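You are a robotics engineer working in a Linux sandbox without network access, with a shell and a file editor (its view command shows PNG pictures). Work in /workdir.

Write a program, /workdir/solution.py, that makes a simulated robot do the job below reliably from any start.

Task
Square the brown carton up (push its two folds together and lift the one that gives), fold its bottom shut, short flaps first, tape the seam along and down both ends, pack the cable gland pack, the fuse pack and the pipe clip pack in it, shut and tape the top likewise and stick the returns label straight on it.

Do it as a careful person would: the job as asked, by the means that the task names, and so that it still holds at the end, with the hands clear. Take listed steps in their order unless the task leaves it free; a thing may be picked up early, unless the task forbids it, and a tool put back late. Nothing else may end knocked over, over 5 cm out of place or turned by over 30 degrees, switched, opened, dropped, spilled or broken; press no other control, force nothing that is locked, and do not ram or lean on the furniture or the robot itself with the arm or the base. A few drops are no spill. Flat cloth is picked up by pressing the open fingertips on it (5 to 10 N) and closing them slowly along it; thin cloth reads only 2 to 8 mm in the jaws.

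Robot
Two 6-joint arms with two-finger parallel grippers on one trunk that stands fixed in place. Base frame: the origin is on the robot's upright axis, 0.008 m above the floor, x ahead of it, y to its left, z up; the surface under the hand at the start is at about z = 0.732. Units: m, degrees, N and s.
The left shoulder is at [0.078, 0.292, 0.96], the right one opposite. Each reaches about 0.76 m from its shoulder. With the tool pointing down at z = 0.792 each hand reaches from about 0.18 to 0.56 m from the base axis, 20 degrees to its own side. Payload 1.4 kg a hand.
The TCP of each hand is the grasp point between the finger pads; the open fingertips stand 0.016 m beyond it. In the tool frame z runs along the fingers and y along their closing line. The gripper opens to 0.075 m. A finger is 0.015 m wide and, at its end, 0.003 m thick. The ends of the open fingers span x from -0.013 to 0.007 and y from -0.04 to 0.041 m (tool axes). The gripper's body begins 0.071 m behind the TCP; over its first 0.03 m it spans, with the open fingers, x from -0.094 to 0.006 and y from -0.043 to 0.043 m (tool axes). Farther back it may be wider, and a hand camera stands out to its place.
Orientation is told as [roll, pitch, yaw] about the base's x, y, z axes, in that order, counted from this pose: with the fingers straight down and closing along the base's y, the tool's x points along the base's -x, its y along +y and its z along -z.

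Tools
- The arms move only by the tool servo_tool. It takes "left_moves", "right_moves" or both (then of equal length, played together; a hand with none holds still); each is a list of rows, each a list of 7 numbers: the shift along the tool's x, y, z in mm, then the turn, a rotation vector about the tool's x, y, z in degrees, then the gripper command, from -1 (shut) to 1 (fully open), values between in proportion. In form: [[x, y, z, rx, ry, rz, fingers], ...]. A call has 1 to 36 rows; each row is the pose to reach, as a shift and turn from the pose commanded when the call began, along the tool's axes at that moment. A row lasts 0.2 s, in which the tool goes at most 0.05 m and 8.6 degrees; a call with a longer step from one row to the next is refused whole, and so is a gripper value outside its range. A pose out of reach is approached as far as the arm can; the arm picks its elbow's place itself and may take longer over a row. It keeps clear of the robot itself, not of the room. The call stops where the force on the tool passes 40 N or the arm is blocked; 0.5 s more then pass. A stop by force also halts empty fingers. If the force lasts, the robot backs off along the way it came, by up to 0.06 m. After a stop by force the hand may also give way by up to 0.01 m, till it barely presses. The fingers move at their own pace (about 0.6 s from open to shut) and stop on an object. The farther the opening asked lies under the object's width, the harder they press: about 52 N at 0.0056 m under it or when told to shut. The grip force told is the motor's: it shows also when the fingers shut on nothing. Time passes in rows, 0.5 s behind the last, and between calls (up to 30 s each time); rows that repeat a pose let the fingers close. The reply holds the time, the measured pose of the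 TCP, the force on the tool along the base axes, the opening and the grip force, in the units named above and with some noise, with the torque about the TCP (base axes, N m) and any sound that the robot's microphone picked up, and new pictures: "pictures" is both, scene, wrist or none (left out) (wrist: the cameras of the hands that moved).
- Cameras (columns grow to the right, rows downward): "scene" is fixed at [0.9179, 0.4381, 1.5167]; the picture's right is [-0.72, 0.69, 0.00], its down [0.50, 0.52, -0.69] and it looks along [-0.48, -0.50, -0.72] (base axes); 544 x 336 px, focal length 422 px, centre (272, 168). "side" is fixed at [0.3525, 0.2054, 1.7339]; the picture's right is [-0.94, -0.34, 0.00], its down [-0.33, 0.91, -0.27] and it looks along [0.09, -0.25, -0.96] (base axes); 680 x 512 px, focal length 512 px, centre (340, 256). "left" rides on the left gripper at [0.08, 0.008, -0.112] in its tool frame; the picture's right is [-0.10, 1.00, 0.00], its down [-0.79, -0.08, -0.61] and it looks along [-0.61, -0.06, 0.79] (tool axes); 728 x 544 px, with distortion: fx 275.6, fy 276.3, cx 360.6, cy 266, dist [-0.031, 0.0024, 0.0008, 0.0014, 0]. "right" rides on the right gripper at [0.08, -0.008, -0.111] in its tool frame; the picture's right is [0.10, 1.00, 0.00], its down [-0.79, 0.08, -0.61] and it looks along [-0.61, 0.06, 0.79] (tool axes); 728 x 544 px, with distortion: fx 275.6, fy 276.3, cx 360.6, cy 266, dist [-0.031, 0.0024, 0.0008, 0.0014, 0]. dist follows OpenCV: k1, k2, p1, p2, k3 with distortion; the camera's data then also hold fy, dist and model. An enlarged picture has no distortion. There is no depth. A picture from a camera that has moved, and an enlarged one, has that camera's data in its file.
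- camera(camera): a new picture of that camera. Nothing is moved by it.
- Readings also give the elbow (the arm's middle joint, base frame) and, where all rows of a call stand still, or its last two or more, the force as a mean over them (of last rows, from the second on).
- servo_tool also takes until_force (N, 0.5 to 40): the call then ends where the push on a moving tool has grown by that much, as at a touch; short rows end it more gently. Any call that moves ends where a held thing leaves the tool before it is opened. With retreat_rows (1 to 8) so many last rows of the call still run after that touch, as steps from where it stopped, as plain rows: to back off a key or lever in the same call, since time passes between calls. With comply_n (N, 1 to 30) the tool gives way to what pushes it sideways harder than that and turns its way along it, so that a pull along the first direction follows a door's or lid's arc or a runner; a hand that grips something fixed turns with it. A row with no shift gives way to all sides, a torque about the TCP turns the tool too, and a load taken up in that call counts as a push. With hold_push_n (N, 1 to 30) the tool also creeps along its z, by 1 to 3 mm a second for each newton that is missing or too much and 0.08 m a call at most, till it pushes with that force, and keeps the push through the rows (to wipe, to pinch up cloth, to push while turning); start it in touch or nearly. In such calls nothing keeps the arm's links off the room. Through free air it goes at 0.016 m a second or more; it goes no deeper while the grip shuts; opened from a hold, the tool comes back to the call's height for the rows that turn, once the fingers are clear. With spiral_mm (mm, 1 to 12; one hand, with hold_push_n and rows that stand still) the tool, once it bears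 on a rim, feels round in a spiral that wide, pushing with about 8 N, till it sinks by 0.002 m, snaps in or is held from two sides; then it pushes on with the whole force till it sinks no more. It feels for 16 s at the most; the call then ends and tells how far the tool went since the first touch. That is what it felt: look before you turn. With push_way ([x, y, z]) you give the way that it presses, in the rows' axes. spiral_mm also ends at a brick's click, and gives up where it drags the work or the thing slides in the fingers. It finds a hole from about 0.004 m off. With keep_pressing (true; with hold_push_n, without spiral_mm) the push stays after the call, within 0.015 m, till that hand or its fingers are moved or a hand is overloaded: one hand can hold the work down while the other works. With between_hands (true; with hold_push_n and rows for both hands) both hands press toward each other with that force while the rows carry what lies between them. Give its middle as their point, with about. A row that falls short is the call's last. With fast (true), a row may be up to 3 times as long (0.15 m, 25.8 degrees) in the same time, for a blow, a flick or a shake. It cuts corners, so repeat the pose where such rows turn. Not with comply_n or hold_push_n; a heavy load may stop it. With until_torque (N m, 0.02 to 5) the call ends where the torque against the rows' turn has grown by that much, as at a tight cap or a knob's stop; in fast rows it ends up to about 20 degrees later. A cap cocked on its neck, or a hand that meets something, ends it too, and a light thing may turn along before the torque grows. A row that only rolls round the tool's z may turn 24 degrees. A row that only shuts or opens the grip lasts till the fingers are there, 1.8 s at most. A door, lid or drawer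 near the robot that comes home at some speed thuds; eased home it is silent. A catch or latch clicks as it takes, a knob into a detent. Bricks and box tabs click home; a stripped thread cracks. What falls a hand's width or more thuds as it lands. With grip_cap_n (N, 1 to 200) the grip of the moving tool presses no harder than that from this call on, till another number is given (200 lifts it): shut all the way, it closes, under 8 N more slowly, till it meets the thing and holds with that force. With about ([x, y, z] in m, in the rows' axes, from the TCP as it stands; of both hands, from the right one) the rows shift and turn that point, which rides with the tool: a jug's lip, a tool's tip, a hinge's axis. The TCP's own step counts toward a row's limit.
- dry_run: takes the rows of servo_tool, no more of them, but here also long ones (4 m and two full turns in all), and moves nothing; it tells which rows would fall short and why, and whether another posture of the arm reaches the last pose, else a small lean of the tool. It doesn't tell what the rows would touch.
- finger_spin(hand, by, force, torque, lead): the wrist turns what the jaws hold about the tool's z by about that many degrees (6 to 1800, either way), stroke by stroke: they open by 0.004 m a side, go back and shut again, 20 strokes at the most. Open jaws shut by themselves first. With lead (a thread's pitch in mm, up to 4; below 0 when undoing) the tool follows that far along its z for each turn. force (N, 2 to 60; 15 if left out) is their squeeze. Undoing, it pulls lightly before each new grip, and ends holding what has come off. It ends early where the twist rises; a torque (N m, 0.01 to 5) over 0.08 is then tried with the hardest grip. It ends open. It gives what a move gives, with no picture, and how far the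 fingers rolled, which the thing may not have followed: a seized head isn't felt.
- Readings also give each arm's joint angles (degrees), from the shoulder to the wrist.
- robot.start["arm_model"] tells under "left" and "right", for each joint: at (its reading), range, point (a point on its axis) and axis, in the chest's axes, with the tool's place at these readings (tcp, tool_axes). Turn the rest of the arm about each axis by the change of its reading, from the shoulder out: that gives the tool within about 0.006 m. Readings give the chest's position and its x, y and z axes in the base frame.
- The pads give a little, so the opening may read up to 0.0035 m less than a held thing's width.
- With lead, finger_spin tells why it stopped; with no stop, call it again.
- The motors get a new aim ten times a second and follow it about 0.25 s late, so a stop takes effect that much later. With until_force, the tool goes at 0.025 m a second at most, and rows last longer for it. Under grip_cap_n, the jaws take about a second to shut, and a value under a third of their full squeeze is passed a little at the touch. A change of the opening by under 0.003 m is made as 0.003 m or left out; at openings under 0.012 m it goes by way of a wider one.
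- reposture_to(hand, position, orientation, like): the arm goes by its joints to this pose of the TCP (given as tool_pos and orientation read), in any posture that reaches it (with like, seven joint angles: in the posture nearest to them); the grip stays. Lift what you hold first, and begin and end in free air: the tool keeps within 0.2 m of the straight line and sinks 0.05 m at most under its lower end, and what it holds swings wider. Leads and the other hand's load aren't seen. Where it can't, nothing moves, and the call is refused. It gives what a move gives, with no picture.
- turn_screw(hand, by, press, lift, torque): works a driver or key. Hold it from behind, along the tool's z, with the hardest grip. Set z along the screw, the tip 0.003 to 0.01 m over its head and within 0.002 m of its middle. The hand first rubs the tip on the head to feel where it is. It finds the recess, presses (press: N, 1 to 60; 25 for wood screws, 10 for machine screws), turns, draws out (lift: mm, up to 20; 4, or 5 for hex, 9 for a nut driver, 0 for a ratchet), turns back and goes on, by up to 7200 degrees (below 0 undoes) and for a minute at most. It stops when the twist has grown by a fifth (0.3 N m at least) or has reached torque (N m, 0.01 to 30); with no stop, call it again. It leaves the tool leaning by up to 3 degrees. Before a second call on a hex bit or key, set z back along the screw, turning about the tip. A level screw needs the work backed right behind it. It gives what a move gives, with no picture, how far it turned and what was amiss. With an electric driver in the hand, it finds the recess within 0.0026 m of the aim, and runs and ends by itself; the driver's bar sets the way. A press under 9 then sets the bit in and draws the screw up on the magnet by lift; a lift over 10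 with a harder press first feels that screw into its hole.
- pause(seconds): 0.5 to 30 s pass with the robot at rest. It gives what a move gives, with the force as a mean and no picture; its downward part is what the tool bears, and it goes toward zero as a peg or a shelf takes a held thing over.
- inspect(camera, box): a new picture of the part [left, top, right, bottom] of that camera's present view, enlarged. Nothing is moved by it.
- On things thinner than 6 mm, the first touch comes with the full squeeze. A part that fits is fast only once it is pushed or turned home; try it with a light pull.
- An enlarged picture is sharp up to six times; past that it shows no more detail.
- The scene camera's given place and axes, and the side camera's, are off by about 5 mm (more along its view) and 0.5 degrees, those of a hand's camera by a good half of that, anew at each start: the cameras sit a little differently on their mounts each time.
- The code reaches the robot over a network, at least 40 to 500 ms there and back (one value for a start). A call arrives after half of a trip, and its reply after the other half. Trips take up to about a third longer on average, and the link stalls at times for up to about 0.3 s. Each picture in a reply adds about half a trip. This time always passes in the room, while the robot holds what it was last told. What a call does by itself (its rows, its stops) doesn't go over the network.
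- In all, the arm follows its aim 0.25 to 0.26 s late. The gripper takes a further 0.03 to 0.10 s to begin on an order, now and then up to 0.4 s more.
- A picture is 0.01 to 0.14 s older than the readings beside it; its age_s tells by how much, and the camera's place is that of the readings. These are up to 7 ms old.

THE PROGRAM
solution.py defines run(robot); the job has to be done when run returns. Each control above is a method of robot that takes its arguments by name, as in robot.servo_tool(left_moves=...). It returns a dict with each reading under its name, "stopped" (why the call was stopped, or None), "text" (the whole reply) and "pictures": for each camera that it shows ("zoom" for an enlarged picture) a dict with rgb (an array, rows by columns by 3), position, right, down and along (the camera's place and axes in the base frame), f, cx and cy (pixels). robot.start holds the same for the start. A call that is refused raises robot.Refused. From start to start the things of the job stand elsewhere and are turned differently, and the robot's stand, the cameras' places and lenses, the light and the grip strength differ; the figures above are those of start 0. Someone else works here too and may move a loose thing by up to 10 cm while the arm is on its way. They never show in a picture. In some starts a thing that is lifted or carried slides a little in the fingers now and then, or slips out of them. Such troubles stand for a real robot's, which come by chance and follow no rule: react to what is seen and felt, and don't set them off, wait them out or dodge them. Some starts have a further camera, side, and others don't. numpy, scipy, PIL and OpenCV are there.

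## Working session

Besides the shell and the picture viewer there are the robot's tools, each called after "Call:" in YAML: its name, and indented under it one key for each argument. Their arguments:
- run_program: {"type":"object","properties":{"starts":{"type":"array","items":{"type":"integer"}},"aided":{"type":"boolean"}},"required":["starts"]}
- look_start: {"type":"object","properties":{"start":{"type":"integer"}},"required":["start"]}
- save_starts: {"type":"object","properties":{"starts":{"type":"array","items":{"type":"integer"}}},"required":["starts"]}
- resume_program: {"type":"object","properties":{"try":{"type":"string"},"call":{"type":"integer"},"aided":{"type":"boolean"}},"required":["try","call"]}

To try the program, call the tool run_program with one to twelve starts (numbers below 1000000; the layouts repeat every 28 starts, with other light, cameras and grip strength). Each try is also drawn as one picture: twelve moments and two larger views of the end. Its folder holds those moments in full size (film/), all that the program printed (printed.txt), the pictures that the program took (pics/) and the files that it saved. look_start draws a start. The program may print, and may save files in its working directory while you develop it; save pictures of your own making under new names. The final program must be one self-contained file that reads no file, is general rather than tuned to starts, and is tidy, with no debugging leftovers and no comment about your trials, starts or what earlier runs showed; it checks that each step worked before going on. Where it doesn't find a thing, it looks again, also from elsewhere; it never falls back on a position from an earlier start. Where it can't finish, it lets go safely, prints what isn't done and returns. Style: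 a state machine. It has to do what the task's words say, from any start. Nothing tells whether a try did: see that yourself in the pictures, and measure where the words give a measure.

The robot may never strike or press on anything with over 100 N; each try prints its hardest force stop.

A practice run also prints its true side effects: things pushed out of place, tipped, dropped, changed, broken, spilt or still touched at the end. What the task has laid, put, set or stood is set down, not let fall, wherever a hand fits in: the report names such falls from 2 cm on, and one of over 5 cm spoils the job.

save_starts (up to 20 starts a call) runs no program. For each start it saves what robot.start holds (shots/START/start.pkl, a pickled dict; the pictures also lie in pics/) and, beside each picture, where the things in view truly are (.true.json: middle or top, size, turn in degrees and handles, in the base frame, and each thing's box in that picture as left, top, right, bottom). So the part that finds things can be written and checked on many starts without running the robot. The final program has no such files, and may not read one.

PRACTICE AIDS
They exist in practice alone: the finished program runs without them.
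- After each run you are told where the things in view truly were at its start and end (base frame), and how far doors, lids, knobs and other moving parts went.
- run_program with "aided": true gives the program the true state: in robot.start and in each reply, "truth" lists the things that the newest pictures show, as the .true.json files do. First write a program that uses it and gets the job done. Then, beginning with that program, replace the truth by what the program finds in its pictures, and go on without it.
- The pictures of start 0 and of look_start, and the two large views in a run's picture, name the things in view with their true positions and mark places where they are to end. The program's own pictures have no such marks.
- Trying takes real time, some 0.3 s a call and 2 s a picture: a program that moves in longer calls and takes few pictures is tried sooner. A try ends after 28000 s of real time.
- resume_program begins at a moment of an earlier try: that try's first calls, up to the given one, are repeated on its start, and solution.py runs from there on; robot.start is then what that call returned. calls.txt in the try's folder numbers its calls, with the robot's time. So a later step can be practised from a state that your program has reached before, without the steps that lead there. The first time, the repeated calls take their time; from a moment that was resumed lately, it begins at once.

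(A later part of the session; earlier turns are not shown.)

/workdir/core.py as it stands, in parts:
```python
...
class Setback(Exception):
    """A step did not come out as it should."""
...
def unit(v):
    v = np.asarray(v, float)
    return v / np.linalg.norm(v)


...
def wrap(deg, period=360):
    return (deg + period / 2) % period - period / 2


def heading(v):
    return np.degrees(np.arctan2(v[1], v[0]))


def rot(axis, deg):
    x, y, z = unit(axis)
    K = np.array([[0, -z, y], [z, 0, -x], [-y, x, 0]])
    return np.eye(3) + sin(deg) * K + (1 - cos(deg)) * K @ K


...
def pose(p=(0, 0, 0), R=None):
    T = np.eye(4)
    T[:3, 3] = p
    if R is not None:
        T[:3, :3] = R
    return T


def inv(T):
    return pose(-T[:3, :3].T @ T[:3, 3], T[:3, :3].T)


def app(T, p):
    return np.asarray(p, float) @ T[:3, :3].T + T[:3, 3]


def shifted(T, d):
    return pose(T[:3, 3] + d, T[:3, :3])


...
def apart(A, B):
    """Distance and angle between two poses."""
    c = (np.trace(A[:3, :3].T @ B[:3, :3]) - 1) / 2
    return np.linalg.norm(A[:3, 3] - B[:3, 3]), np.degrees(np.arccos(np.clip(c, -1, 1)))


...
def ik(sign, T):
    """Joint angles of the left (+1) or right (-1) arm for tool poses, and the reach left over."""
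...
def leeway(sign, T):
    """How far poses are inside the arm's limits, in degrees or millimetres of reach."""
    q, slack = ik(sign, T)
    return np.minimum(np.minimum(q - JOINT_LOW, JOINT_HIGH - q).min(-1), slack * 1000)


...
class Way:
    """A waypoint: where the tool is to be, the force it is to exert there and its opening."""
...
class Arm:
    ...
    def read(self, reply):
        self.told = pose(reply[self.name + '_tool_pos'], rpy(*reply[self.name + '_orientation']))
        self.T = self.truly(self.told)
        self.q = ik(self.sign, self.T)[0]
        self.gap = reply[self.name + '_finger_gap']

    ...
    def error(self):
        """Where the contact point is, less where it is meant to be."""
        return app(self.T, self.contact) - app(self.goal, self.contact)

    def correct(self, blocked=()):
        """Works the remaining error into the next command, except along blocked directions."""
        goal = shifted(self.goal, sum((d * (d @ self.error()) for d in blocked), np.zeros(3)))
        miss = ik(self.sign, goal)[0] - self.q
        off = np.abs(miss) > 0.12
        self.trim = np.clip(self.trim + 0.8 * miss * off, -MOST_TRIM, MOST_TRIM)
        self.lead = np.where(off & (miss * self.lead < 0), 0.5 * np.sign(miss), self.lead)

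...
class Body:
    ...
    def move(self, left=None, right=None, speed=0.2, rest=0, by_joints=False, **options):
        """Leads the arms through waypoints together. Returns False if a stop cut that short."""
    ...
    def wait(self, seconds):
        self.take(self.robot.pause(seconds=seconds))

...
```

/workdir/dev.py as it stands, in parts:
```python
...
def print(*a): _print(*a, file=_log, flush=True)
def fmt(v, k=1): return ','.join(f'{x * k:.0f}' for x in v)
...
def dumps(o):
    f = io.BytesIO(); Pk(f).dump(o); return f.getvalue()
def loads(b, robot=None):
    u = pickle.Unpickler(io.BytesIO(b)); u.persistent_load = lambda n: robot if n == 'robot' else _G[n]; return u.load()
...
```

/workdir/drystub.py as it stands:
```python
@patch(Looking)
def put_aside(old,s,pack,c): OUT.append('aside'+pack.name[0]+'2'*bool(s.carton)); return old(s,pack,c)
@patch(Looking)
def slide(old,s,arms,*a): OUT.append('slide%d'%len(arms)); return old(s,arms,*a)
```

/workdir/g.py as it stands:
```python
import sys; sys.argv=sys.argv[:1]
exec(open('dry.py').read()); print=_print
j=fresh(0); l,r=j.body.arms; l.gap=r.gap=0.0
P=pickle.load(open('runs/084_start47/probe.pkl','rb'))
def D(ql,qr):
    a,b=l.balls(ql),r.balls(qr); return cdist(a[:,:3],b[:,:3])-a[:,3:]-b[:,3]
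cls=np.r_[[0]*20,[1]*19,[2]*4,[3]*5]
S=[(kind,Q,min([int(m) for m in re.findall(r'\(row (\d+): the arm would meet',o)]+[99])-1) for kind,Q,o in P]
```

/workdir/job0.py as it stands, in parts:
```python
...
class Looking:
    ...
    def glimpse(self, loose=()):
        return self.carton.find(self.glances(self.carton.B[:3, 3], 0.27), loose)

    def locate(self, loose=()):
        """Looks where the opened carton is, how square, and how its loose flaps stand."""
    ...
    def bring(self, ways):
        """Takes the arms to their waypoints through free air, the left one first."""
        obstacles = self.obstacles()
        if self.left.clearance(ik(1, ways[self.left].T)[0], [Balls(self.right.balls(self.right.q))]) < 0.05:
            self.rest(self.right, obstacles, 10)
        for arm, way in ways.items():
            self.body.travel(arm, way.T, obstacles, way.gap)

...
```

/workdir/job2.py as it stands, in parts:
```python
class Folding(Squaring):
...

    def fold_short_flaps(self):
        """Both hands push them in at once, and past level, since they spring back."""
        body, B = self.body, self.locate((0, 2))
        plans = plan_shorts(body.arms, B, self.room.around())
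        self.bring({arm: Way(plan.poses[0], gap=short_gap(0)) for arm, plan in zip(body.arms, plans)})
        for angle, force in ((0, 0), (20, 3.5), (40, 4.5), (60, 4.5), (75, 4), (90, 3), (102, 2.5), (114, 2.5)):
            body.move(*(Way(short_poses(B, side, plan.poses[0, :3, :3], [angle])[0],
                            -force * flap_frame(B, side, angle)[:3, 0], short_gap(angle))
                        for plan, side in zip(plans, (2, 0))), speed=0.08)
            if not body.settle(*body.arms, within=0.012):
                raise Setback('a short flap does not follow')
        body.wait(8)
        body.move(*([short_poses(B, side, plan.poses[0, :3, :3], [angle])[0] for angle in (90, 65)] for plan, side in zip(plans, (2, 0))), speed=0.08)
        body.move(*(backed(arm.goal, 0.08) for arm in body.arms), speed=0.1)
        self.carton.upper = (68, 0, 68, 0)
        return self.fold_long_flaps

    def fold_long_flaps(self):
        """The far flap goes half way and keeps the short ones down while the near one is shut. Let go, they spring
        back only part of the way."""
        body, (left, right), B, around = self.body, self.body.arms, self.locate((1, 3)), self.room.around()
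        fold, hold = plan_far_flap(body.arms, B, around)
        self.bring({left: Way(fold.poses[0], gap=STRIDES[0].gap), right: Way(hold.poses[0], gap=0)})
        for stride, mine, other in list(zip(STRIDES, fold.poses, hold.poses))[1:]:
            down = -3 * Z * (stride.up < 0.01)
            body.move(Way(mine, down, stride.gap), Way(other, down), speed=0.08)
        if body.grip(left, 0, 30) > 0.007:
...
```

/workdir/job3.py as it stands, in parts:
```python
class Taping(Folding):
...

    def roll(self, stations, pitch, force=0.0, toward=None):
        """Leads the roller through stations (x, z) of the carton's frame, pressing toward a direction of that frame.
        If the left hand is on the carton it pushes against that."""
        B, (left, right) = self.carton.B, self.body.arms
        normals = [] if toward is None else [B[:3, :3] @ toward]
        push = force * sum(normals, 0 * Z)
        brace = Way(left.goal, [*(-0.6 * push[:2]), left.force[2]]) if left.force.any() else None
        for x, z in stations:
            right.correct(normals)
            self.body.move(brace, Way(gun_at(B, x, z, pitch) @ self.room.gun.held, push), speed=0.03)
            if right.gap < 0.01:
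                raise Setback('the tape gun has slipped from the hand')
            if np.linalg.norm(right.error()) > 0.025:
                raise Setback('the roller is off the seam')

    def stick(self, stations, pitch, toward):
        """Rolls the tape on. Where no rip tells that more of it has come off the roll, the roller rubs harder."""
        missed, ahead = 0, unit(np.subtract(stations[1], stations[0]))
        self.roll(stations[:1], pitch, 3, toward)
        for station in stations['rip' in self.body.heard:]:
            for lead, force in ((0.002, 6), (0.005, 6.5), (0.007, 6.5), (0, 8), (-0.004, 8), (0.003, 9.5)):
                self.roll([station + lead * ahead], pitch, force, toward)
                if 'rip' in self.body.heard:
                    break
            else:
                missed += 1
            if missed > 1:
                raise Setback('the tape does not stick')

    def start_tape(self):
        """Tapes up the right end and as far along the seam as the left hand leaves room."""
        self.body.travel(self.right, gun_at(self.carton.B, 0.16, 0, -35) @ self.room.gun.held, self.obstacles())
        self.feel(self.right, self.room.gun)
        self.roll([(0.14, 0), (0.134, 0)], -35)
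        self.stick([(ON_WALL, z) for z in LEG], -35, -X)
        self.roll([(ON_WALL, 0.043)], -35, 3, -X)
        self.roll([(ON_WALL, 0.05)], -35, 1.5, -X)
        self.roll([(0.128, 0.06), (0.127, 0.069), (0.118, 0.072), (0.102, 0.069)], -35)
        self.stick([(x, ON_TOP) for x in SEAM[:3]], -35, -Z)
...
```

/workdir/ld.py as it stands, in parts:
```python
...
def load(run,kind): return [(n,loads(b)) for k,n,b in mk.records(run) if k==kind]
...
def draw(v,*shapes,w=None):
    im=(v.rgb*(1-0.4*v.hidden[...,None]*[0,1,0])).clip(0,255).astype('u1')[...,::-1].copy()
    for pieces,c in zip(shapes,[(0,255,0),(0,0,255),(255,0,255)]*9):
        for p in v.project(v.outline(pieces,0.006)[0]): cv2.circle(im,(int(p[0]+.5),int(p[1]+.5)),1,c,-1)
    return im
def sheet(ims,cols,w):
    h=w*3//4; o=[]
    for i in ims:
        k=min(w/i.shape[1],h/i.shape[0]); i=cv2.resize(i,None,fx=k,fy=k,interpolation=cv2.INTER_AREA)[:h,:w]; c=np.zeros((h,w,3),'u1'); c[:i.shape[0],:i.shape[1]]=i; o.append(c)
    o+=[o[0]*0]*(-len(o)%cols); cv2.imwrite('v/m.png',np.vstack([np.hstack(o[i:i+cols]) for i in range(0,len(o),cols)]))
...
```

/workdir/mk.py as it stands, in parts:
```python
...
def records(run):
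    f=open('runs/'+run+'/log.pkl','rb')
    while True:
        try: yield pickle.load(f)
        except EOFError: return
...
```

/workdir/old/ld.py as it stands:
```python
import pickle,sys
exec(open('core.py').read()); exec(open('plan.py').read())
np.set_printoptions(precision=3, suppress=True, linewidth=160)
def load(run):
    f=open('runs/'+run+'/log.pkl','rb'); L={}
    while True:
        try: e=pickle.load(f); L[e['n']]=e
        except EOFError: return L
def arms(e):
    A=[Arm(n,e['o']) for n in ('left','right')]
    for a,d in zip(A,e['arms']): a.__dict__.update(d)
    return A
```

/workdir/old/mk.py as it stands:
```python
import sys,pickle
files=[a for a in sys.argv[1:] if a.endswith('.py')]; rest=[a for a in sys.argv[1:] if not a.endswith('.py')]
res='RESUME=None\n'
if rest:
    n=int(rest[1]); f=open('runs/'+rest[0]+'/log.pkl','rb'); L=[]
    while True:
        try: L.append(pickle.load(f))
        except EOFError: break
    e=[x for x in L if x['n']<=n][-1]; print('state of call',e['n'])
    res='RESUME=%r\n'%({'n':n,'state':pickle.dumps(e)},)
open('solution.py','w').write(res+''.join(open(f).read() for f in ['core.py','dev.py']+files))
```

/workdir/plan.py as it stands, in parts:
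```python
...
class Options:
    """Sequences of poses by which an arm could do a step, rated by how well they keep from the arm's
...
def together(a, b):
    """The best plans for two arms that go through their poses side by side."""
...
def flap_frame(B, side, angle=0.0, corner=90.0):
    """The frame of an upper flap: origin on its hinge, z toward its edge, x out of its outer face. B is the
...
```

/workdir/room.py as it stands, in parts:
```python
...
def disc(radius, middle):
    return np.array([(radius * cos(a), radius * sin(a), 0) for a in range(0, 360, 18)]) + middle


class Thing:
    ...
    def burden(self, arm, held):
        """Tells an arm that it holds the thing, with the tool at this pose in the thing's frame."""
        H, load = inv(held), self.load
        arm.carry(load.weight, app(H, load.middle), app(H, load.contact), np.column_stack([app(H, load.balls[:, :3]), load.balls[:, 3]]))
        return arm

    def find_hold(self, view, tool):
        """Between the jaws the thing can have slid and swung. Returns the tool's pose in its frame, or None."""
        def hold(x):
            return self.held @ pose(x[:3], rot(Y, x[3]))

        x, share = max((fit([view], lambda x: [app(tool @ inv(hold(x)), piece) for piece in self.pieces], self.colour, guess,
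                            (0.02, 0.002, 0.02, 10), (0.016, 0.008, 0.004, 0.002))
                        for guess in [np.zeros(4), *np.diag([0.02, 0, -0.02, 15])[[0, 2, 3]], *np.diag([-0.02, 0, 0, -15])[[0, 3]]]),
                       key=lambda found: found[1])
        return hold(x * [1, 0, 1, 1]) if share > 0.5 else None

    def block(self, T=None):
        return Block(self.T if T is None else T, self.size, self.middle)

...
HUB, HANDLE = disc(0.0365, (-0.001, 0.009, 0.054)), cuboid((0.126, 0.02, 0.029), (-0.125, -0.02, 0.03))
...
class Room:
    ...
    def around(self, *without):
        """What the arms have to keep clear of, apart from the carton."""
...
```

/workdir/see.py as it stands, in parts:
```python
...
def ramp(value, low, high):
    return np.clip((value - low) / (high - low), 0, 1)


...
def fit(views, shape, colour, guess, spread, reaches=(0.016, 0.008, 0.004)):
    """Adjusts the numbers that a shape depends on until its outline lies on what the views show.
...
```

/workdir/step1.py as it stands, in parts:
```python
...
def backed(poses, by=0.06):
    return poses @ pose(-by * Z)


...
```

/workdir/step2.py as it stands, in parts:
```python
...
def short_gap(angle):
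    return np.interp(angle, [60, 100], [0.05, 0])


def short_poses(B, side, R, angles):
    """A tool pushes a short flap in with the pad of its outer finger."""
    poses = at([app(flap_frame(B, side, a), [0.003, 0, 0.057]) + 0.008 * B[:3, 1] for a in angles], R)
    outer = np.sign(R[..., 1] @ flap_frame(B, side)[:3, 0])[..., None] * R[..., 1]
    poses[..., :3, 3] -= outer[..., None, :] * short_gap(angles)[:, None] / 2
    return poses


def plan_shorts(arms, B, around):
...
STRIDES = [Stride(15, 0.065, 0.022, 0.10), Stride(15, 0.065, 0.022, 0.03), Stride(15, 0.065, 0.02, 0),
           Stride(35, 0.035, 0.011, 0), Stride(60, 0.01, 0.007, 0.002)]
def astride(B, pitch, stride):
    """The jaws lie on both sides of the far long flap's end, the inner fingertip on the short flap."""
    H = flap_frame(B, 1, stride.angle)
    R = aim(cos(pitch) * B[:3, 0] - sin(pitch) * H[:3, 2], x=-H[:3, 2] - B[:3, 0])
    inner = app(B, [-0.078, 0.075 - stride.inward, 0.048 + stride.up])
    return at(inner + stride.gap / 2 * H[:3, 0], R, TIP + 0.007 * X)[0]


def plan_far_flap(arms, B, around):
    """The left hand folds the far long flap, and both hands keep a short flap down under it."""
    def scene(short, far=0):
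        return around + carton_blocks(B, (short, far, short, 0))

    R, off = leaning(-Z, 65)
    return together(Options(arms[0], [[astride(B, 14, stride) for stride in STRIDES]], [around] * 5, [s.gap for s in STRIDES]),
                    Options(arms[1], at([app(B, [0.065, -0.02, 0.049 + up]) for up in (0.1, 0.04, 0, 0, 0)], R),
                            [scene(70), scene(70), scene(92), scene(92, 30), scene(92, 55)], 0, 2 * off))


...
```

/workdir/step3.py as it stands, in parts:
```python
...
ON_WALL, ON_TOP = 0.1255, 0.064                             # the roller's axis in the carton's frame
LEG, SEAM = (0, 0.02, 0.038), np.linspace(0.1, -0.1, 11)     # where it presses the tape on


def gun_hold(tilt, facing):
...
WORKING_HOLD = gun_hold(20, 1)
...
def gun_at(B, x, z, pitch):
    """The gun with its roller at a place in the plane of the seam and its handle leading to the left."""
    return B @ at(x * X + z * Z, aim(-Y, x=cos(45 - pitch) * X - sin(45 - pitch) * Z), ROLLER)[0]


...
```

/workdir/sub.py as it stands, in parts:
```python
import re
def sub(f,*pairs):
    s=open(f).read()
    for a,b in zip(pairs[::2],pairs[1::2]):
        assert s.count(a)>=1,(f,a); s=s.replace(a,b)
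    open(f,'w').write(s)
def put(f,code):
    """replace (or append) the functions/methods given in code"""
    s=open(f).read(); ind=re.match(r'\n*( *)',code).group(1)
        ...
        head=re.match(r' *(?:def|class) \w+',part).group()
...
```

View /workdir/v/m.png

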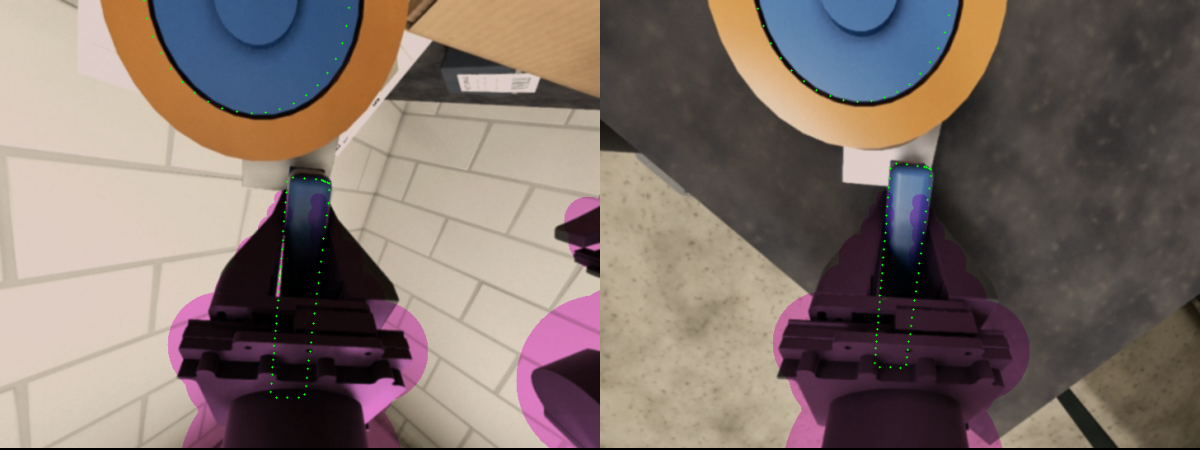

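```bash
cd /workdir && cat > t.py <<'E'
exec(open('ld.py').read())
out=[]
for run in sorted(glob.glob('runs/0[678]*'))[8:]:
    run=run[5:]; txt=open('runs/%s/log.txt'%run).read(); ns=[int(m) for m in re.findall(r'^~ (\d+) hold',txt,re.M)]
    for k,n,b in mk.records(run):
        if k=='view' and n in ns:
            e=loads(b); a=e['arms'][1]
            if e['camera']=='right' and 'blue tape gun' in e['fresh']: out.append((run[:3],n,e['view'],a.T,e['truth']['blue tape gun'],a.gap))
open('holds.pkl','wb').write(dumps(out)); print([(o[0],o[1]) for o in out]); print(out[0][4])
E
python3 t.py; cat > t.py <<'E'
exec(open('ld.py').read())
H=loads(open('holds.pkl','rb').read()); ims=[]
for run,n,v,T,t,gap in H:
    way=np.array(t['centre'])-T[:3,3]; held=WORKING_HOLD
    if way@T[:3,0]<0: continue
    o=[]
    for pieces in ([HUB,HANDLE],[disc(0.0355,(-0.001,0.009,0.054)),HANDLE]):
      G=lambda x:T@inv(held)@pose(held[:3,3]+x[:3],Rotation.from_rotvec(x[3:],degrees=True).as_matrix())@pose(-held[:3,3])
      x,sh=fit([v],lambda x:[app(G(x),p) for p in pieces],'blue',np.zeros(6),(.02,.004,.02,2,10,4),(.016,.008,.004,.002))
      o.append('%s %s sh%.2f c %s yaw%.0f tilt%.0f'%(fmt(x[:3],1000),fmt(x[3:]),sh,fmt(app(G(x),[-.038,-.003,.029])-t['centre'],1000),wrap(heading(G(x)[:,0])-t['yaw']),np.degrees(np.arccos(G(x)[2,2]))-t['tilt']))
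    print(run,n,t['tilt'],' | '.join(o)); ims.append(draw(v,[app(G(x),p) for p in pieces])[:330,100:540])
sheet(ims[:1]+ims[-2:],3,440)
E
python3 t.py
```

```text
[('070', 184), ('070', 209), ('071', 181), ('074', 196), ('074', 212), ('074', 284), ('077', 213), ('077', 284), ('078', 213), ('079', 213), ('080', 213), ('081', 213), ('083', 213), ('086', 213), ('086', 294)]
{'name': 'blue tape gun', 'centre': [0.403, -0.545, 0.782], 'size': [0.307, 0.125, 0.058], 'yaw': 38.0, 'tilt': 1, 'foot_top_z': [0.751, 0.813], 'handles': [[0.341, -0.617, 0.781]]}
070 184 1 2,-1,-0 0,-0,-1 sh0.94 c -3,0,1 yaw-0 tilt0 | 2,-1,-1 -0,-3,-1 sh0.91 c -3,0,3 yaw-1 tilt2
070 209 90 0,-0,2 -0,2,-2 sh0.94 c -4,1,2 yaw14 tilt1 | 0,-0,2 -0,0,-2 sh0.90 c -5,-1,3 yaw-3 tilt-1
071 181 1 1,-1,3 0,0,-1 sh0.94 c -3,0,2 yaw-0 tilt-0 | 1,-1,2 -0,-2,-1 sh0.94 c -3,-0,4 yaw-1 tilt1
074 196 1 1,-0,2 1,0,-1 sh0.97 c -3,1,2 yaw-1 tilt0 | 0,-1,3 -1,-2,-1 sh0.91 c -3,-0,4 yaw-2 tilt2
074 212 89 -2,-0,6 0,3,-1 sh0.90 c -4,2,1 yaw21 tilt3 | -2,-0,6 -0,1,-2 sh0.90 c -5,1,1 yaw5 tilt1
074 284 15 5,-1,4 -0,-2,-1 sh0.58 c -9,-1,-4 yaw-2 tilt2 | 5,-1,2 0,-3,-2 sh0.61 c -9,-1,-4 yaw-2 tilt3
077 213 89 -2,0,6 -0,3,-2 sh0.93 c -4,2,2 yaw22 tilt3 | -2,0,6 -0,1,-2 sh0.90 c -5,1,2 yaw6 tilt1
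077 284 3 4,-0,-1 1,1,-1 sh0.97 c -4,-0,1 yaw-1 tilt1 | 4,-0,-2 1,-2,-1 sh0.88 c -4,-1,2 yaw-1 tilt4
078 213 89 -2,0,6 -0,3,-2 sh0.87 c -4,2,2 yaw21 tilt3 | -2,0,6 -0,1,-2 sh0.93 c -5,1,2 yaw6 tilt1
079 213 89 -2,-0,6 -0,4,-2 sh0.94 c -4,2,2 yaw22 tilt3 | -2,0,5 -0,1,-2 sh0.90 c -5,1,2 yaw4 tilt1
080 213 89 -2,-0,6 -0,4,-2 sh0.94 c -4,2,2 yaw22 tilt3 | -2,0,5 -0,1,-2 sh0.90 c -5,1,2 yaw4 tilt1
081 213 89 -2,-0,6 -1,4,-2 sh0.90 c -4,2,1 yaw22 tilt3 | -2,-0,6 -0,1,-2 sh0.90 c -6,1,1 yaw7 tilt1
083 213 92 1,0,-2 0,4,-2 sh0.94 c -3,3,0 yaw5 tilt1 | 0,0,-2 -0,2,-2 sh0.88 c -5,2,1 yaw-11 tilt-2
086 213 89 -1,-1,5 -0,3,-2 sh0.97 c -4,2,1 yaw21 tilt3 | -1,-1,4 -1,1,-2 sh0.91 c -5,1,1 yaw2 tilt0
086 294 3 6,-1,-1 0,0,-1 sh0.91 c -4,-0,1 yaw-1 tilt2 | 6,-0,-2 1,-2,-1 sh0.97 c -4,-1,3 yaw-1 tilt4
```

View /workdir/v/m.png

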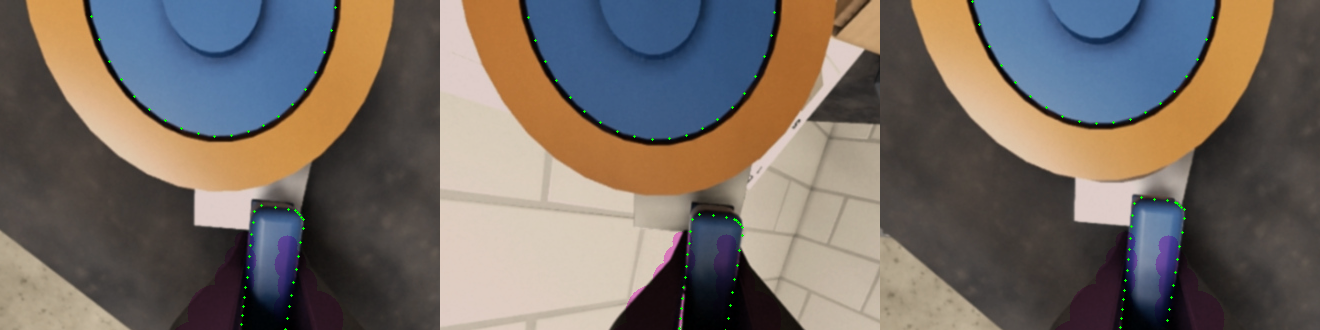

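```bash
cd /workdir && cat > t.py <<'E'
from sub import *
put('room.py','''
    def find_hold(self, view, tool):
        """Between the jaws the thing can have slid and swung. Returns the tool's pose in its frame, or None.
        A swing of a few degrees is more likely an error of the fit."""
        def hold(x):
            return self.held @ pose(x[:3], rot(Y, x[3]) @ rot(Z, x[4]))

        x, share = max((fit([view], lambda x: [app(tool @ inv(hold(x)), piece) for piece in self.pieces], self.colour,
                            (along, 0, out, swing, 0), (0.02, 0.004, 0.02, 10, 3), (0.016, 0.008, 0.004, 0.002))
                        for along, out, swing in ((0, 0, 0), (0.02, 0, 0), (-0.02, 0, 0), (0, -0.02, 0), (0, 0, 15), (0, 0, -15))),
                       key=lambda found: found[1])
        return hold(x * [1, 0, 1, ramp(abs(x[3]), 4, 8), 0]) if share > 0.5 else None
''')
put('job3.py','''
    def roll(self, stations, pitch, force=0.0, toward=None):
        """Leads the roller through stations (x, z) of the carton's frame, pressing toward a direction of that frame.
        If the left hand is on the carton it pushes against that. Returns whether tape was heard to come off the roll."""
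        B, (left, right), heard = self.carton.B, self.body.arms, ''
        normals = [] if toward is None else [B[:3, :3] @ toward]
        push = force * sum(normals, 0 * Z)
        brace = Way(left.goal, [*(-0.6 * push[:2]), left.force[2]]) if left.force.any() else None
        for x, z in stations:
            right.correct(normals)
            self.body.move(brace, Way(gun_at(B, x, z, pitch) @ self.room.gun.held, push), speed=0.03)
            heard += self.body.heard
            if right.gap < 0.01:
                raise Setback('the tape gun has slipped from the hand')
            if np.linalg.norm(right.error()) > 0.025:
                raise Setback('the roller is off the seam')
        return 'rip' in heard

    def stick(self, stations, pitch, toward):
        """Rolls the tape on. Where none comes off the roll, the gun is swung a little to either side and pressed harder."""
        gun, missed, ahead = self.room.gun, 0, unit(np.subtract(stations[1], stations[0]))

        def swing(station, angle):
            eased = self.roll([station], pitch, 0, toward)
            gun.held = gun.held @ pose(R=rot(Y, angle))
            gun.burden(self.right, gun.held)
            return self.roll([station], pitch, 0, toward) or eased

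        for station in stations:
            for angle, lead, force in RUBS:
                if angle and swing(station, angle) or self.roll([station + lead * ahead], pitch, force, toward):
                    missed = 0
                    break
            else:
                missed += 1
            if missed > 1:
                raise Setback('the tape does not stick')
''')
sub('step3.py','''# where it presses the tape on
''','''# where it presses the tape on
RUBS = ((0, 0.002, 4.5), (0, 0.003, 5.5), (3, 0.002, 5.5), (-6, 0.002, 5.5), (9, 0, 7), (-12, 0, 7), (6, 0.005, 8))
''')
exec(open('g.py').read())
W=pickle.load(open('works.pkl','rb'))
for L in (0,8,12,19,27):
  for h in (0.1265,0.0545):
    B=shifted(W[L],h*Z); print(L,h,[(p,round(leeway(1,np.array([astride(B,p,s) for s in STRIDES])).min())) for p in (8,14,20,26)],ik(1,astride(B,14,STRIDES[2]))[0].round(),ik(1,astride(B,14,STRIDES[4]))[0].round())
E
python3 t.py
```

```text
0 0.1265 [(8, 14), (14, 21), (20, 29), (26, 37)] [ 35.  20. 130. -46.  79. -18.] [ 47.  28. 136. -67.  99. -60.]
0 0.0545 [(8, -1), (14, 6), (20, 13), (26, 22)] [ 35.  34. 132. -62.  79. -18.] [ 47.  45. 134. -82.  99. -60.]
8 0.1265 [(8, 7), (14, 15), (20, 24), (26, 33)] [ 37.  10. 143. -50.  81. -18.] [ 51.  22. 147. -73. 103. -59.]
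8 0.0545 [(8, -11), (14, -3), (20, 5), (26, 15)] [ 37.  28. 145. -70.  81. -18.] [ 51.  43. 146. -91. 103. -59.]
12 0.1265 [(8, 11), (14, 19), (20, 26), (26, 35)] [ 36.  16. 136. -48.  80. -18.] [ 48.  26. 141. -69. 100. -59.]
12 0.0545 [(8, -5), (14, 2), (20, 10), (26, 18)] [ 36.  31. 138. -65.  80. -18.] [ 48.  44. 139. -86. 100. -59.]
19 0.1265 [(8, 12), (14, 20), (20, 28), (26, 36)] [ 39.  17. 135. -47.  83. -17.] [ 52.  27. 139. -68. 104. -59.]
19 0.0545 [(8, -4), (14, 4), (20, 12), (26, 21)] [ 39.  32. 137. -65.  83. -17.] [ 52.  45. 137. -84. 104. -59.]
27 0.1265 [(8, 23), (14, 30), (20, 37), (26, 44)] [ 36.  30. 113. -39.  80. -18.] [ 46.  37. 119. -58.  98. -60.]
27 0.0545 [(8, 11), (14, 17), (20, 24), (26, 32)] [ 36.  42. 115. -53.  80. -18.] [ 46.  50. 117. -71.  98. -60.]
```

```bash
cd /workdir && cat > t.py <<'E'
from sub import *
sub('step2.py','''    return together(Options(arms[0], [[astride(B, 14, stride) for stride in STRIDES]], [around] * 5, [s.gap for s in STRIDES]),''',
'''    poses = [[astride(B, pitch, stride) for stride in STRIDES] for pitch in (14, 18, 22, 26)]
    return together(Options(arms[0], poses, [around] * 5, [stride.gap for stride in STRIDES], 0.3 * np.arange(4)),''')
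E
python3 t.py; python3 dry.py 086_start47 fold_short_flaps && python3 mk.py 086_start47 fold_short_flaps
```

```text
press_label ok 2s 
resume 086_start47 448
```

Call:
resume_program:
  try: "086_start47"
  call: 448
  aided: true

```text
start 47: the program ran to its end; ended at 787 s after 11 calls; force stops 0; side effects: pk carton left top is still touched; pk carton right top is still touched; picture: runs/088_start47/film.png
truly, at the start (base frame, m): brown carton middle [0.483, -0.108, 0.741], turned -93.0 degrees; cable gland pack middle [0.333, 0.147, 0.759], turned -81.0 degrees; brown carton inside top [0.438, -0.106, 0.818], turned -93.0 degrees; fuse pack middle [0.45, 0.123, 0.749], turned -141.0 degrees; pipe clip pack middle [0.387, 0.307, 0.758], turned -129.0 degrees; returns label middle [0.557, 0.201, 0.814], turned -91.0 degrees; brown carton left bottom flap middle [0.399, -0.069, 0.747], turned to 0.0 degrees (shut 90.0, open 0.0); brown carton front bottom flap middle [0.394, -0.104, 0.741], turned to 0.0 degrees (shut 90.0, open 0.0); brown carton back bottom flap middle [0.387, -0.254, 0.75], turned to 0.0 degrees (shut 90.0, open 0.0); brown carton left wall middle [0.484, -0.073, 0.747], turned to 2.0 degrees (shut 90.0, open 0.0); brown carton right bottom flap middle [0.389, -0.289, 0.744], turned to -0.0 degrees (shut 90.0, open 0.0); brown carton back wall middle [0.476, -0.258, 0.75], turned to 178.0 degrees (shut 90.0, open 0.0); brown carton right wall middle [0.474, -0.293, 0.744], turned to 2.0 degrees (shut 90.0, open 0.0); brown carton left top flap middle [0.569, -0.077, 0.747], turned to 0.0 degrees (shut 90.0, open 0.0); brown carton front top flap middle [0.571, -0.112, 0.741], turned to 0.0 degrees (shut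 90.0, open 0.0); brown carton back top flap middle [0.565, -0.262, 0.75], turned to 0.0 degrees (shut 90.0, open 0.0)
truly, at the end (base frame, m): brown carton middle [0.494, -0.092, 0.792], turned -49.0 degrees; cable gland pack middle [0.492, -0.152, 0.766], turned -48.0 degrees; brown carton inside top [0.435, -0.142, 0.747], turned -49.0 degrees; fuse pack middle [0.478, -0.185, 0.796], turned 130.0 degrees; pipe clip pack middle [0.45, -0.201, 0.765], turned 131.0 degrees; returns label middle [0.557, 0.201, 0.814], turned -91.0 degrees; brown carton left top flap middle [0.375, -0.07, 0.873], turned to 23.6 degrees (shut 90.0, open 0.0); brown carton right top flap middle [0.493, -0.21, 0.866], turned to 42.6 degrees (shut 90.0, open 0.0); brown carton back top flap middle [0.381, -0.197, 0.88], turned to -0.5 degrees (shut 90.0, open 0.0); brown carton front top flap middle [0.493, -0.092, 0.88], turned to 1.0 degrees (shut 90.0, open 0.0); brown carton left wall middle [0.365, -0.059, 0.792], turned to 87.4 degrees (shut 90.0, open 0.0); brown carton right wall middle [0.51, -0.229, 0.792], turned to 87.4 degrees (shut 90.0, open 0.0); brown carton back wall middle [0.381, -0.196, 0.792], turned to 92.6 degrees (shut 90.0, open 0.0); brown carton left bottom flap middle [0.391, -0.087, 0.745], turned to 89.8 degrees (shut 90.0, open 0.0); brown carton right bottom flap middle [0.484, -0.201, 0.745], turned to 89.8 degrees (shut 90.0, open 0.0); brown carton back bottom flap middle [0.41, -0.172, 0.741], turned to 90.1 degrees (shut 90.0, open 0.0)
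truly, parts that move: brown carton left bottom flap turns from 90 (shut) to 0 (open) degrees: 0 at the start, 0 to 90 on the way, 89.8 at the end; brown carton front bottom flap turns from 90 (shut) to 0 (open) degrees: 0 at the start, 0 to 90.3 on the way, 90.1 at the end; brown carton back bottom flap turns from 90 (shut) to 0 (open) degrees: 0 at the start, 0 to 90.3 on the way, 90.1 at the end; brown carton left wall turns from 90 (shut) to 0 (open) degrees: 2 at the start, 2 to 87.5 on the way, 87.4 at the end; brown carton right bottom flap turns from 90 (shut) to 0 (open) degrees: -0 at the start, -0 to 90 on the way, 89.8 at the end; brown carton back wall turns from 90 (shut) to 0 (open) degrees: 178 at the start, 92.5 to 178 on the way, 92.6 at the end; brown carton right wall turns from 90 (shut) to 0 (open) degrees: 2 at the start, 2 to 87.5 on the way, 87.4 at the end; brown carton left top flap turns from 90 (shut) to 0 (open) degrees: 0 at the start, 0 to 23.6 on the way, 23.6 at the end
```

```bash
cd /workdir && ./lg 088_47 fold_short_flaps end - | cut -c1-5000
```

```text
= 448 fold_short_flaps 320s wall 87 bbf=90 fbf=90 rbf=90 @432,-140,792 y-49 t90 | ~ 451 carton True 3 share 0.88 426,-138,791 y-49.3 c93 0,0,2,0 w87 bb90 fb90 rb90 @432,-140,792 y-49 t90 | !SETBACK 459 a short flap does not follow ['fold_short_flaps:1819'] | = end 459 336s wall 87 bbf=90 lbf=90 ltf=24 rbf=90 rtf=43 @438,-144,792 y-49 t90
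```

```bash
cd /workdir && ./lg 088_47 452 end eFg | cut -c1-2000; grep -l "fold_short" runs/07*/log.txt | tr '\n' ' '; ./lg 074_47 fold_short_flaps fold_long_flaps eF | cut -c1-2000; cat > t.py <<'E'
exec(open('ld.py').read())
for run in ('088_start47','074_start47'):
    n0,e=[(n,e) for n,e in load(run,'state') if e['state']=='fold_short_flaps'][0]; B=e['job'].carton.B
    A=[e for n,e in load(run,'move') if n>=n0+8][0]['arms']
    for a in A: print(run,a.name,[fmt(c,100) for c in (B[:3,:3].T@a.goal[:3,:3]).T],a.q.round())
E
python3 t.py
```

```text
454 fold_short_flaps l-2,4,-8 F0,0,1 g50 r0,0,-1 F0,1,-2 g50 w87 bb90 lb90 rb90 @432,-140,792 y-49 t90 | 455 l0,2,-5 F2,-2,-0 g50 r4,-5,-3 F-3,4,-3 g50 lt14 rt12 | 456 l-14,15,-19 F3,-4,-1 g51 r6,-9,0 F-2,5,-4 g51 fb90 lt21 rt27 | 457 settle l-12,15,-18 F3,-4,3 g51 | 458 l-7,6,-11 F4,-4,3 g51 lt22 rt33 @437,-145,792 | 459 l-6,5,-10 F4,-4,4 g51 r3,-5,-6 F-4,5,-0 g51 bb90 lt24 rt43 @438,-144,792 | !SETBACK 459 a short flap does not follow ['fold_short_flaps:1819'] | = end 459 336s wall 87 bbf=90 lbf=90 ltf=24 rbf=90 rtf=43 @438,-144,792 y-49 t90

088_start47 left ['-18,86,-48', '81,40,43', '56,-31,-77'] [ 45.  27.  97.  26.  70. -68.]
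088_start47 right ['-11,-75,-65', '-88,-23,41', '-45,62,-64'] [ -0.  27.  95.  41.  43. -38.]Traceback (most recent call last):
  File "/workdir/t.py", line 3, in <module>
    n0,e=[(n,e) for n,e in load(run,'state') if e['state']=='fold_short_flaps'][0]; B=e['job'].carton.B
         ~~~~~~~~~~~~~~~~~~~~~~~~~~~~~~~~~~~~~~~~~~~~~~~~~~~~~~~~~~~~~~~~~~~~~~^^^
IndexError: list index out of range
```

```bash
cd /workdir && grep "^= .*short" runs/0[67]*/log.txt | cut -c1-60; ./lg 070_47 fold_shorts fold_longs eF | cut -c1-1500
```

```text
runs/065_start0/log.txt:= 110 fold_short_flaps 192s wall 89 
runs/065_start14/log.txt:= 148 fold_short_flaps 234s wall 90
runs/066_start47/log.txt:= 146 fold_short_flaps 214s wall 89
runs/068_start47/log.txt:= 122 fold_short_flaps 196s wall 89
runs/069_start47/log.txt:= 122 fold_short_flaps 138s wall 89
```

```bash
cd /workdir && for r in 068_47 069_47; do ./lg $r fold_short_flaps 150 eF | cut -c1-1300; done; sed -i "s/074_start47/069_start47/" t.py; python3 t.py | tail -2
```

```text
= 122 fold_short_flaps 196s wall 89  @432,-138,866 y-49 t90 | ~ 126 carton True 4 share 0.75 428,-135,865 y-48.0 c88 -1,0,3,0 w89 @432,-138,866 y-49 t90 | 129 fold_short_flaps l1,0,0 F1,-1,-2 r2,0,0 F1,1,-3 | 130 l-3,4,-2 F2,-3,-2 r7,-4,-4 F-2,3,-1 lb12 rb10 @430,-136,866 y-50 | 131 l-5,6,1 F3,-4,-4 r16,-14,3 F-3,4,-3 lb28 rb14 @431,-136,866 | 132 l-3,5,3 F3,-3,-5 r18,-14,11 F-2,4,-5 lb51 rb30 @432,-134,866 | 133 l0,3,-0 F2,-2,-5 r19,-11,12 F-2,3,-5 w88 lb75 rb45 @431,-131,866 | 134 l8,7,9 F1,-4,-7 r35,-6,43 F0,3,-10 w87 bt9 ft-5 lb80 rb26 @438,-123,865 | 135 l17,8,16 F-1,-3,-6 r57,-12,61 F0,5,-14 bt16 fb-2 ft-4 lb84 rb2 @447,-116,864 t91 | 136 l21,5,21 F-1,-3,-7 r61,-8,70 F1,4,-16 bt19 lb90 @448,-116,864 y-48 t92 | 138 l-1,1,0 F0,0,0 r19,-1,17 F-2,0,-1 w86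 bt8 lb53 rb-10 @397,-76,865 y-53 t90 | 139 l-2,-1,-1 F-1,1,2 r1,-1,-5 F-2,-1,6 w88 bt7 rb-13 @360,-106,911 y-55 t93 | = 139 fold_long_flaps 227s wall 88 btf=7 lbf=53 rbf=-13 @360,-106,911 y-55 t93 | ~ 143 carton False 4 share 0.26 428,-135,865 y-48.0 c88 68,0,68,0 | ~ 148 carton False 4 share 0.20 428,-135,865 y-48.0 c88 68,0,68,0 w93 @366,-102,911 y-60 | ~ 153 carton False 4 share 0.14 428,-135,865 y-48.0 c88 68,0,68,0 w94 bb-2 rb-11 @268,-138,908 y-66 t86 | !SETBACK 153 the carton is not as it should be ['fold_long_flaps:164
= 122 fold_short_flaps 138s wall 89  @432,-138,866 y-49 t90 | ~ 126 carton True 4 share 0.75 427,-135,865 y-47.9 c88 -1,0,3,0 w89 @432,-138,866 y-49 t90 | 129 fold_short_flaps l0,0,-0 F1,-1,-2 r2,0,0 F1,1,-2 | 130 l-1,2,-1 F2,-3,-2 r5,-3,-3 F-3,3,-1 lb14 rb13 @431,-136,866 | 131 l-2,3,-0 F3,-4,-4 r9,-6,1 F-3,4,-2 lb32 rb27 | 132 l-2,1,-1 F3,-3,-5 r7,-4,1 F-2,2,-4 lb56 rb53 | 133 l0,1,-2 F2,-2,-6 r5,-1,3 F-1,1,-3 lb76 rb69 @431,-134,866 y-50 | 134 l3,0,-3 F0,0,-3 r1,3,0 F0,0,-3 lb94 rb90 @432,-134,866 | 135 l3,0,3 F-1,0,-3 r0,4,-0 F1,-1,-3 w90 lb100 rb101 @432,-135,866 | 136 l4,-1,5 F-1,0,-3 r-1,4,0 F1,-1,-2 lb110 rb111 | 138 l-2,1,0 F0,0,0 r0,-1,-2 F-1,0,1 lb65 rb69 | 139 l-2,0,-2 F-1,2,3 r-1,1,-1 F-1,-1,3 rb66 | = 139 fold_long_flaps 163s wall 90 lbf=65 rbf=66 @432,-135,866 y-50 t90 | ~ 143 carton True 4 share 0.81 428,-134,865 y-48.9 c90 68,-5,68,2 | 146 fold_long_flaps l0,1,-1 F3,-2,-1 r0,0,-1 F-1,0,2 | 147 l-4,2,-8 F3,-3,-4 r-3,0,-5 F0,0,-2 lb89 rb96 | 148 l0,5,-7 F-2,1,-1 r-2,-1,-5 F0,0,-2 w87 bb7 lb90 @430,-138,866 y-48 | !STOP 149 stopped in row 5 (left hand): the held thing left the tool; the commanded pose is now the measured one | 150 l0,4,-7 F-3,2,-1 r-1,0,-6 F0,0,-3 bb47 ft2 lb89 rb97 @430,-143,866
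069_start47 left ['-17,86,-48', '81,40,43', '56,-32,-77'] [ 45.  19.  87.  39.  70. -68.]
069_start47 right ['-24,-87,-43', '-96,14,25', '-16,47,-87'] [  8.  28.  70.  61.  67. -18.]
```

```bash
cd /workdir && cat > t.py <<'E'
from sub import *
put('job2.py','''
    def fold_short_flaps(self):
        """Both hands push them in at once, and past level, since they spring back."""
        body, B = self.body, self.locate((0, 2))
        plans = plan_shorts(body.arms, B, self.room.around())

        def ways(angle, force=0.0):
            return [Way(short_poses(B, side, plan.poses[0, :3, :3], [angle])[0], -force * flap_frame(B, side, angle)[:3, 0],
                        short_gap(angle)) for plan, side in zip(plans, (2, 0))]

        self.bring({arm: Way(plan.poses[0], gap=short_gap(0)) for arm, plan in zip(body.arms, plans)})
        if self.moved():
            return self.fold_short_flaps
        for angle in (-5, -3, 6, 15, 24, 33, 42, 52, 62, 72, 82, 92, 103, 114, 114):
            body.move(*ways(angle, np.interp(angle, [0, 20, 40, 60, 100], [0, 3.5, 4.5, 4.5, 2.5])), speed=0.08)
            for arm in body.arms:
                if np.linalg.norm(arm.error()) > 0.03:
                    raise Setback('a short flap does not follow')
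                arm.correct()
        body.wait(8)
        for angle in (90, 65):
            body.move(*ways(angle), speed=0.08)
        body.move(*(backed(arm.goal, 0.08) for arm in body.arms), speed=0.1)
        self.carton.upper = (68, 0, 68, 0)
        return self.fold_long_flaps
''')
put('job0.py','''
    def moved(self):
        """Whether the carton is seen to have been moved since the last look."""
        was = self.carton.B
        return not self.glimpse() or apart(was, self.carton.B)[0] > 0.006
''')
E
python3 t.py; sed -n 136,225p room.py
```

```text
class Carton:
    """The opened carton: its frame, the angle at its corners and the angles of its upper and lower flaps."""

    def __init__(self, B, corner=90.0, upper=OPENED, lower=OPENED):
        self.B, self.corner, self.upper, self.lower = B, corner, upper, lower

    def pieces(self):
        return carton_pieces(self.B, self.upper, self.lower, self.corner)

    def blocks(self):
        """One block round the carton and its flaps."""
        top, foot = (0.053 + FLAP * max(0, cos(min(angles))) for angles in (self.upper, self.lower))
        return [Block(self.B, (0.228 + WIDTH * abs(cos(self.corner)), 0.008 + WIDTH * sin(self.corner), top + foot), (top - foot) / 2 * Z)]

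    def find(self, views, loose):
        """Fits the carton to the views, near where it was or else up to a hand's width from there."""
        loose = list(loose)

        def state(x):
            upper = np.array(self.upper, float)
            upper[loose] = x[4:]
            return pose((*x[:2], self.B[2, 3]), rot(Z, x[2]) @ self.B[:3, :3]), upper, self.lower, x[3]

        def refined(x):
            return fit(views, lambda x: carton_pieces(*state(x)), 'brown', [*x, self.corner, *np.array(self.upper)[loose]],
                       [0.02, 0.02, 10, 6] + [12] * len(loose), (0.024, 0.012, 0.006, 0.004))

        x, share = refined([*self.B[:2, 3], 0])
        if share < 0.75:
            pieces = [piece - self.B[:3, 3] for piece in self.pieces()]
            other = refined(search(views, pieces, 'brown', self.B[:3, 3], 0.12, 0.015, range(-35, 36, 7))[1])
            x, share = max((x, share), other, key=lambda found: found[1])
        if share > 0.55:
            self.B, self.upper, _, self.corner = state(x)
        return share > 0.55


# ---------------------------------------------------------------- calibration

def nudge(x):
    return pose(x[:3], Rotation.from_rotvec(x[3:], degrees=True).as_matrix())


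Shot = namedtuple('Shot', 'camera tool view')


def calibrate(shots, pieces, guess):
    """Finds the errors of the arms and of the camera mounts under which all shots show the flat carton in
    one place. Returns them with that place (x, y, yaw, z), and corrects the shots' views."""
    signs, cameras = {'left': 1, 'right': -1}, sorted({shot.camera for shot in shots})
    spread = np.array([1, 1, 1, 2, 2, 2, 0.004, 0.004, 0.004] * 2 + [0.003, 0.003, 0.004, 0.4, 0.4, 0.4] * len(cameras)
                      + [0.05, 0.05, 10, 0.01])
    x = start = np.r_[np.zeros(len(spread) - 4), guess]
    seats = np.array([inv(shot.tool) @ shot.view.T for shot in shots])
    taken = {name: [shot.camera == name for shot in shots] for name in signs}
    joints = {name: ik(signs[name], np.array([shot.tool for shot in shots])[taken[name]])[0] for name in signs}

    def unpack(x):
        errors = {name: (v[:6], v[6:]) for name, v in zip(signs, x[:18].reshape(2, 9))}
        mounts = {camera: nudge(v) for camera, v in zip(cameras, x[18:-4].reshape(-1, 6))}
        tools = np.tile(pose(), (len(shots), 1, 1))
        for name, (offset, shift) in errors.items():
            tools[taken[name]] = pose(shift) @ fk(signs[name], joints[name] + offset)[0]
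        poses = tools @ seats @ [mounts[shot.camera] for shot in shots]
        return errors, mounts, poses, app(place(x[-4:], x[-1]), pieces)

    def match(view, placed, reaches):
        def shape(v):
            return app(view.T @ nudge(v) @ inv(view.T), placed)

        v, share = fit([view], shape, 'brown', np.zeros(6), [0.02] * 3 + [6] * 3, reaches)
        rays, ends, _ = view.edges(shape(v), 'brown', 0.004)
        good = (np.abs(misses(view.T, np.concatenate(shape(v)), rays, ends)) < 0.002) & (share > 0.6)
        return rays[good], ends[good]

    def off(x):
        poses, placed = unpack(x)[2:]
        return np.concatenate([misses(T, np.concatenate(placed), *seen) for T, seen in zip(poses, found)])

    for reaches in ((0.04, 0.02, 0.008, 0.004), (0.01, 0.004)):
        found = [match(shot.view, unpack(x)[3], reaches) for shot in shots]
        x = least_squares(lambda x: np.r_[np.arcsinh(off(x) / 0.005), (x - start) / spread], x, x_scale=spread, max_nfev=15).x
        for shot, T in zip(shots, unpack(x)[2]):
            shot.view.T = T
    if np.mean([len(rays) > 0 for rays, _ in found]) < 0.75 or np.percentile(np.abs(off(x)), 90) > 0.004:
        raise Setback('the pictures do not agree on where the carton lies')
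    return *unpack(x)[:2], x[-4:]
```

```bash
cd /workdir && python3 dry.py 086_start47 fold_short_flaps && python3 mk.py 086_start47 fold_short_flaps
```

```text
press_label ok 2s 
resume 086_start47 448
```

Call:
resume_program:
  try: "086_start47"
  call: 448
  aided: true

```text
start 47: the program ran to its end; ended at 926 s after 100 calls; force stops 0; side effects: pk carton back top is still touched; pk carton front top is still touched; picture: runs/089_start47/film.png
truly, at the start (base frame, m): brown carton middle [0.483, -0.108, 0.741], turned -93.0 degrees; cable gland pack middle [0.333, 0.147, 0.759], turned -81.0 degrees; brown carton inside top [0.438, -0.106, 0.818], turned -93.0 degrees; fuse pack middle [0.45, 0.123, 0.749], turned -141.0 degrees; pipe clip pack middle [0.387, 0.307, 0.758], turned -129.0 degrees; returns label middle [0.557, 0.201, 0.814], turned -91.0 degrees; brown carton left bottom flap middle [0.399, -0.069, 0.747], turned to 0.0 degrees (shut 90.0, open 0.0); brown carton front bottom flap middle [0.394, -0.104, 0.741], turned to 0.0 degrees (shut 90.0, open 0.0); brown carton back bottom flap middle [0.387, -0.254, 0.75], turned to 0.0 degrees (shut 90.0, open 0.0); brown carton left wall middle [0.484, -0.073, 0.747], turned to 2.0 degrees (shut 90.0, open 0.0); brown carton right bottom flap middle [0.389, -0.289, 0.744], turned to -0.0 degrees (shut 90.0, open 0.0); brown carton back wall middle [0.476, -0.258, 0.75], turned to 178.0 degrees (shut 90.0, open 0.0); brown carton right wall middle [0.474, -0.293, 0.744], turned to 2.0 degrees (shut 90.0, open 0.0); brown carton left top flap middle [0.569, -0.077, 0.747], turned to 0.0 degrees (shut 90.0, open 0.0); brown carton front top flap middle [0.571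, -0.112, 0.741], turned to 0.0 degrees (shut 90.0, open 0.0); brown carton back top flap middle [0.565, -0.262, 0.75], turned to 0.0 degrees (shut 90.0, open 0.0)
truly, at the end (base frame, m): brown carton middle [0.487, -0.086, 0.792], turned -47.0 degrees; cable gland pack middle [0.487, -0.145, 0.766], turned -47.0 degrees; brown carton inside top [0.43, -0.138, 0.747], turned -47.0 degrees; fuse pack middle [0.474, -0.179, 0.796], turned 132.0 degrees; pipe clip pack middle [0.447, -0.196, 0.765], turned 133.0 degrees; returns label middle [0.557, 0.201, 0.814], turned -91.0 degrees; brown carton left top flap middle [0.383, -0.085, 0.838], turned to 90.0 degrees (shut 90.0, open 0.0); brown carton left wall middle [0.356, -0.058, 0.792], turned to 87.8 degrees (shut 90.0, open 0.0); brown carton front top flap middle [0.459, -0.112, 0.842], turned to 90.3 degrees (shut 90.0, open 0.0); brown carton back top flap middle [0.405, -0.168, 0.842], turned to 90.3 degrees (shut 90.0, open 0.0); brown carton left bottom flap middle [0.383, -0.085, 0.745], turned to 89.7 degrees (shut 90.0, open 0.0); brown carton back wall middle [0.377, -0.194, 0.792], turned to 92.2 degrees (shut 90.0, open 0.0); brown carton front bottom flap middle [0.459, -0.112, 0.741], turned to 90.0 degrees (shut 90.0, open 0.0); brown carton back bottom flap middle [0.405, -0.168, 0.741], turned to 90.0 degrees (shut 90.0, open 0.0); brown carton right top flap middle [0.481, -0.195, 0.838], turned to 90.0 degrees (shut 90.0, open 0.0); brown carton right bottom flap middle [0.481, -0.195, 0.745], turned to 89.7 degrees (shut 90.0, open 0.0)
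truly, parts that move: brown carton left bottom flap turns from 90 (shut) to 0 (open) degrees: 0 at the start, 0 to 89.9 on the way, 89.7 at the end; brown carton front bottom flap turns from 90 (shut) to 0 (open) degrees: 0 at the start, 0 to 90.2 on the way, 90 at the end; brown carton back bottom flap turns from 90 (shut) to 0 (open) degrees: 0 at the start, 0 to 90.2 on the way, 90 at the end; brown carton left wall turns from 90 (shut) to 0 (open) degrees: 2 at the start, 2 to 87.8 on the way, 87.8 at the end; brown carton right bottom flap turns from 90 (shut) to 0 (open) degrees: -0 at the start, -0 to 89.8 on the way, 89.7 at the end; brown carton back wall turns from 90 (shut) to 0 (open) degrees: 178 at the start, 92.2 to 178 on the way, 92.2 at the end; brown carton right wall turns from 90 (shut) to 0 (open) degrees: 2 at the start, 2 to 87.8 on the way, 87.8 at the end; brown carton left top flap turns from 90 (shut) to 0 (open) degrees: 0 at the start, 0 to 118.7 on the way, 90 at the end
```

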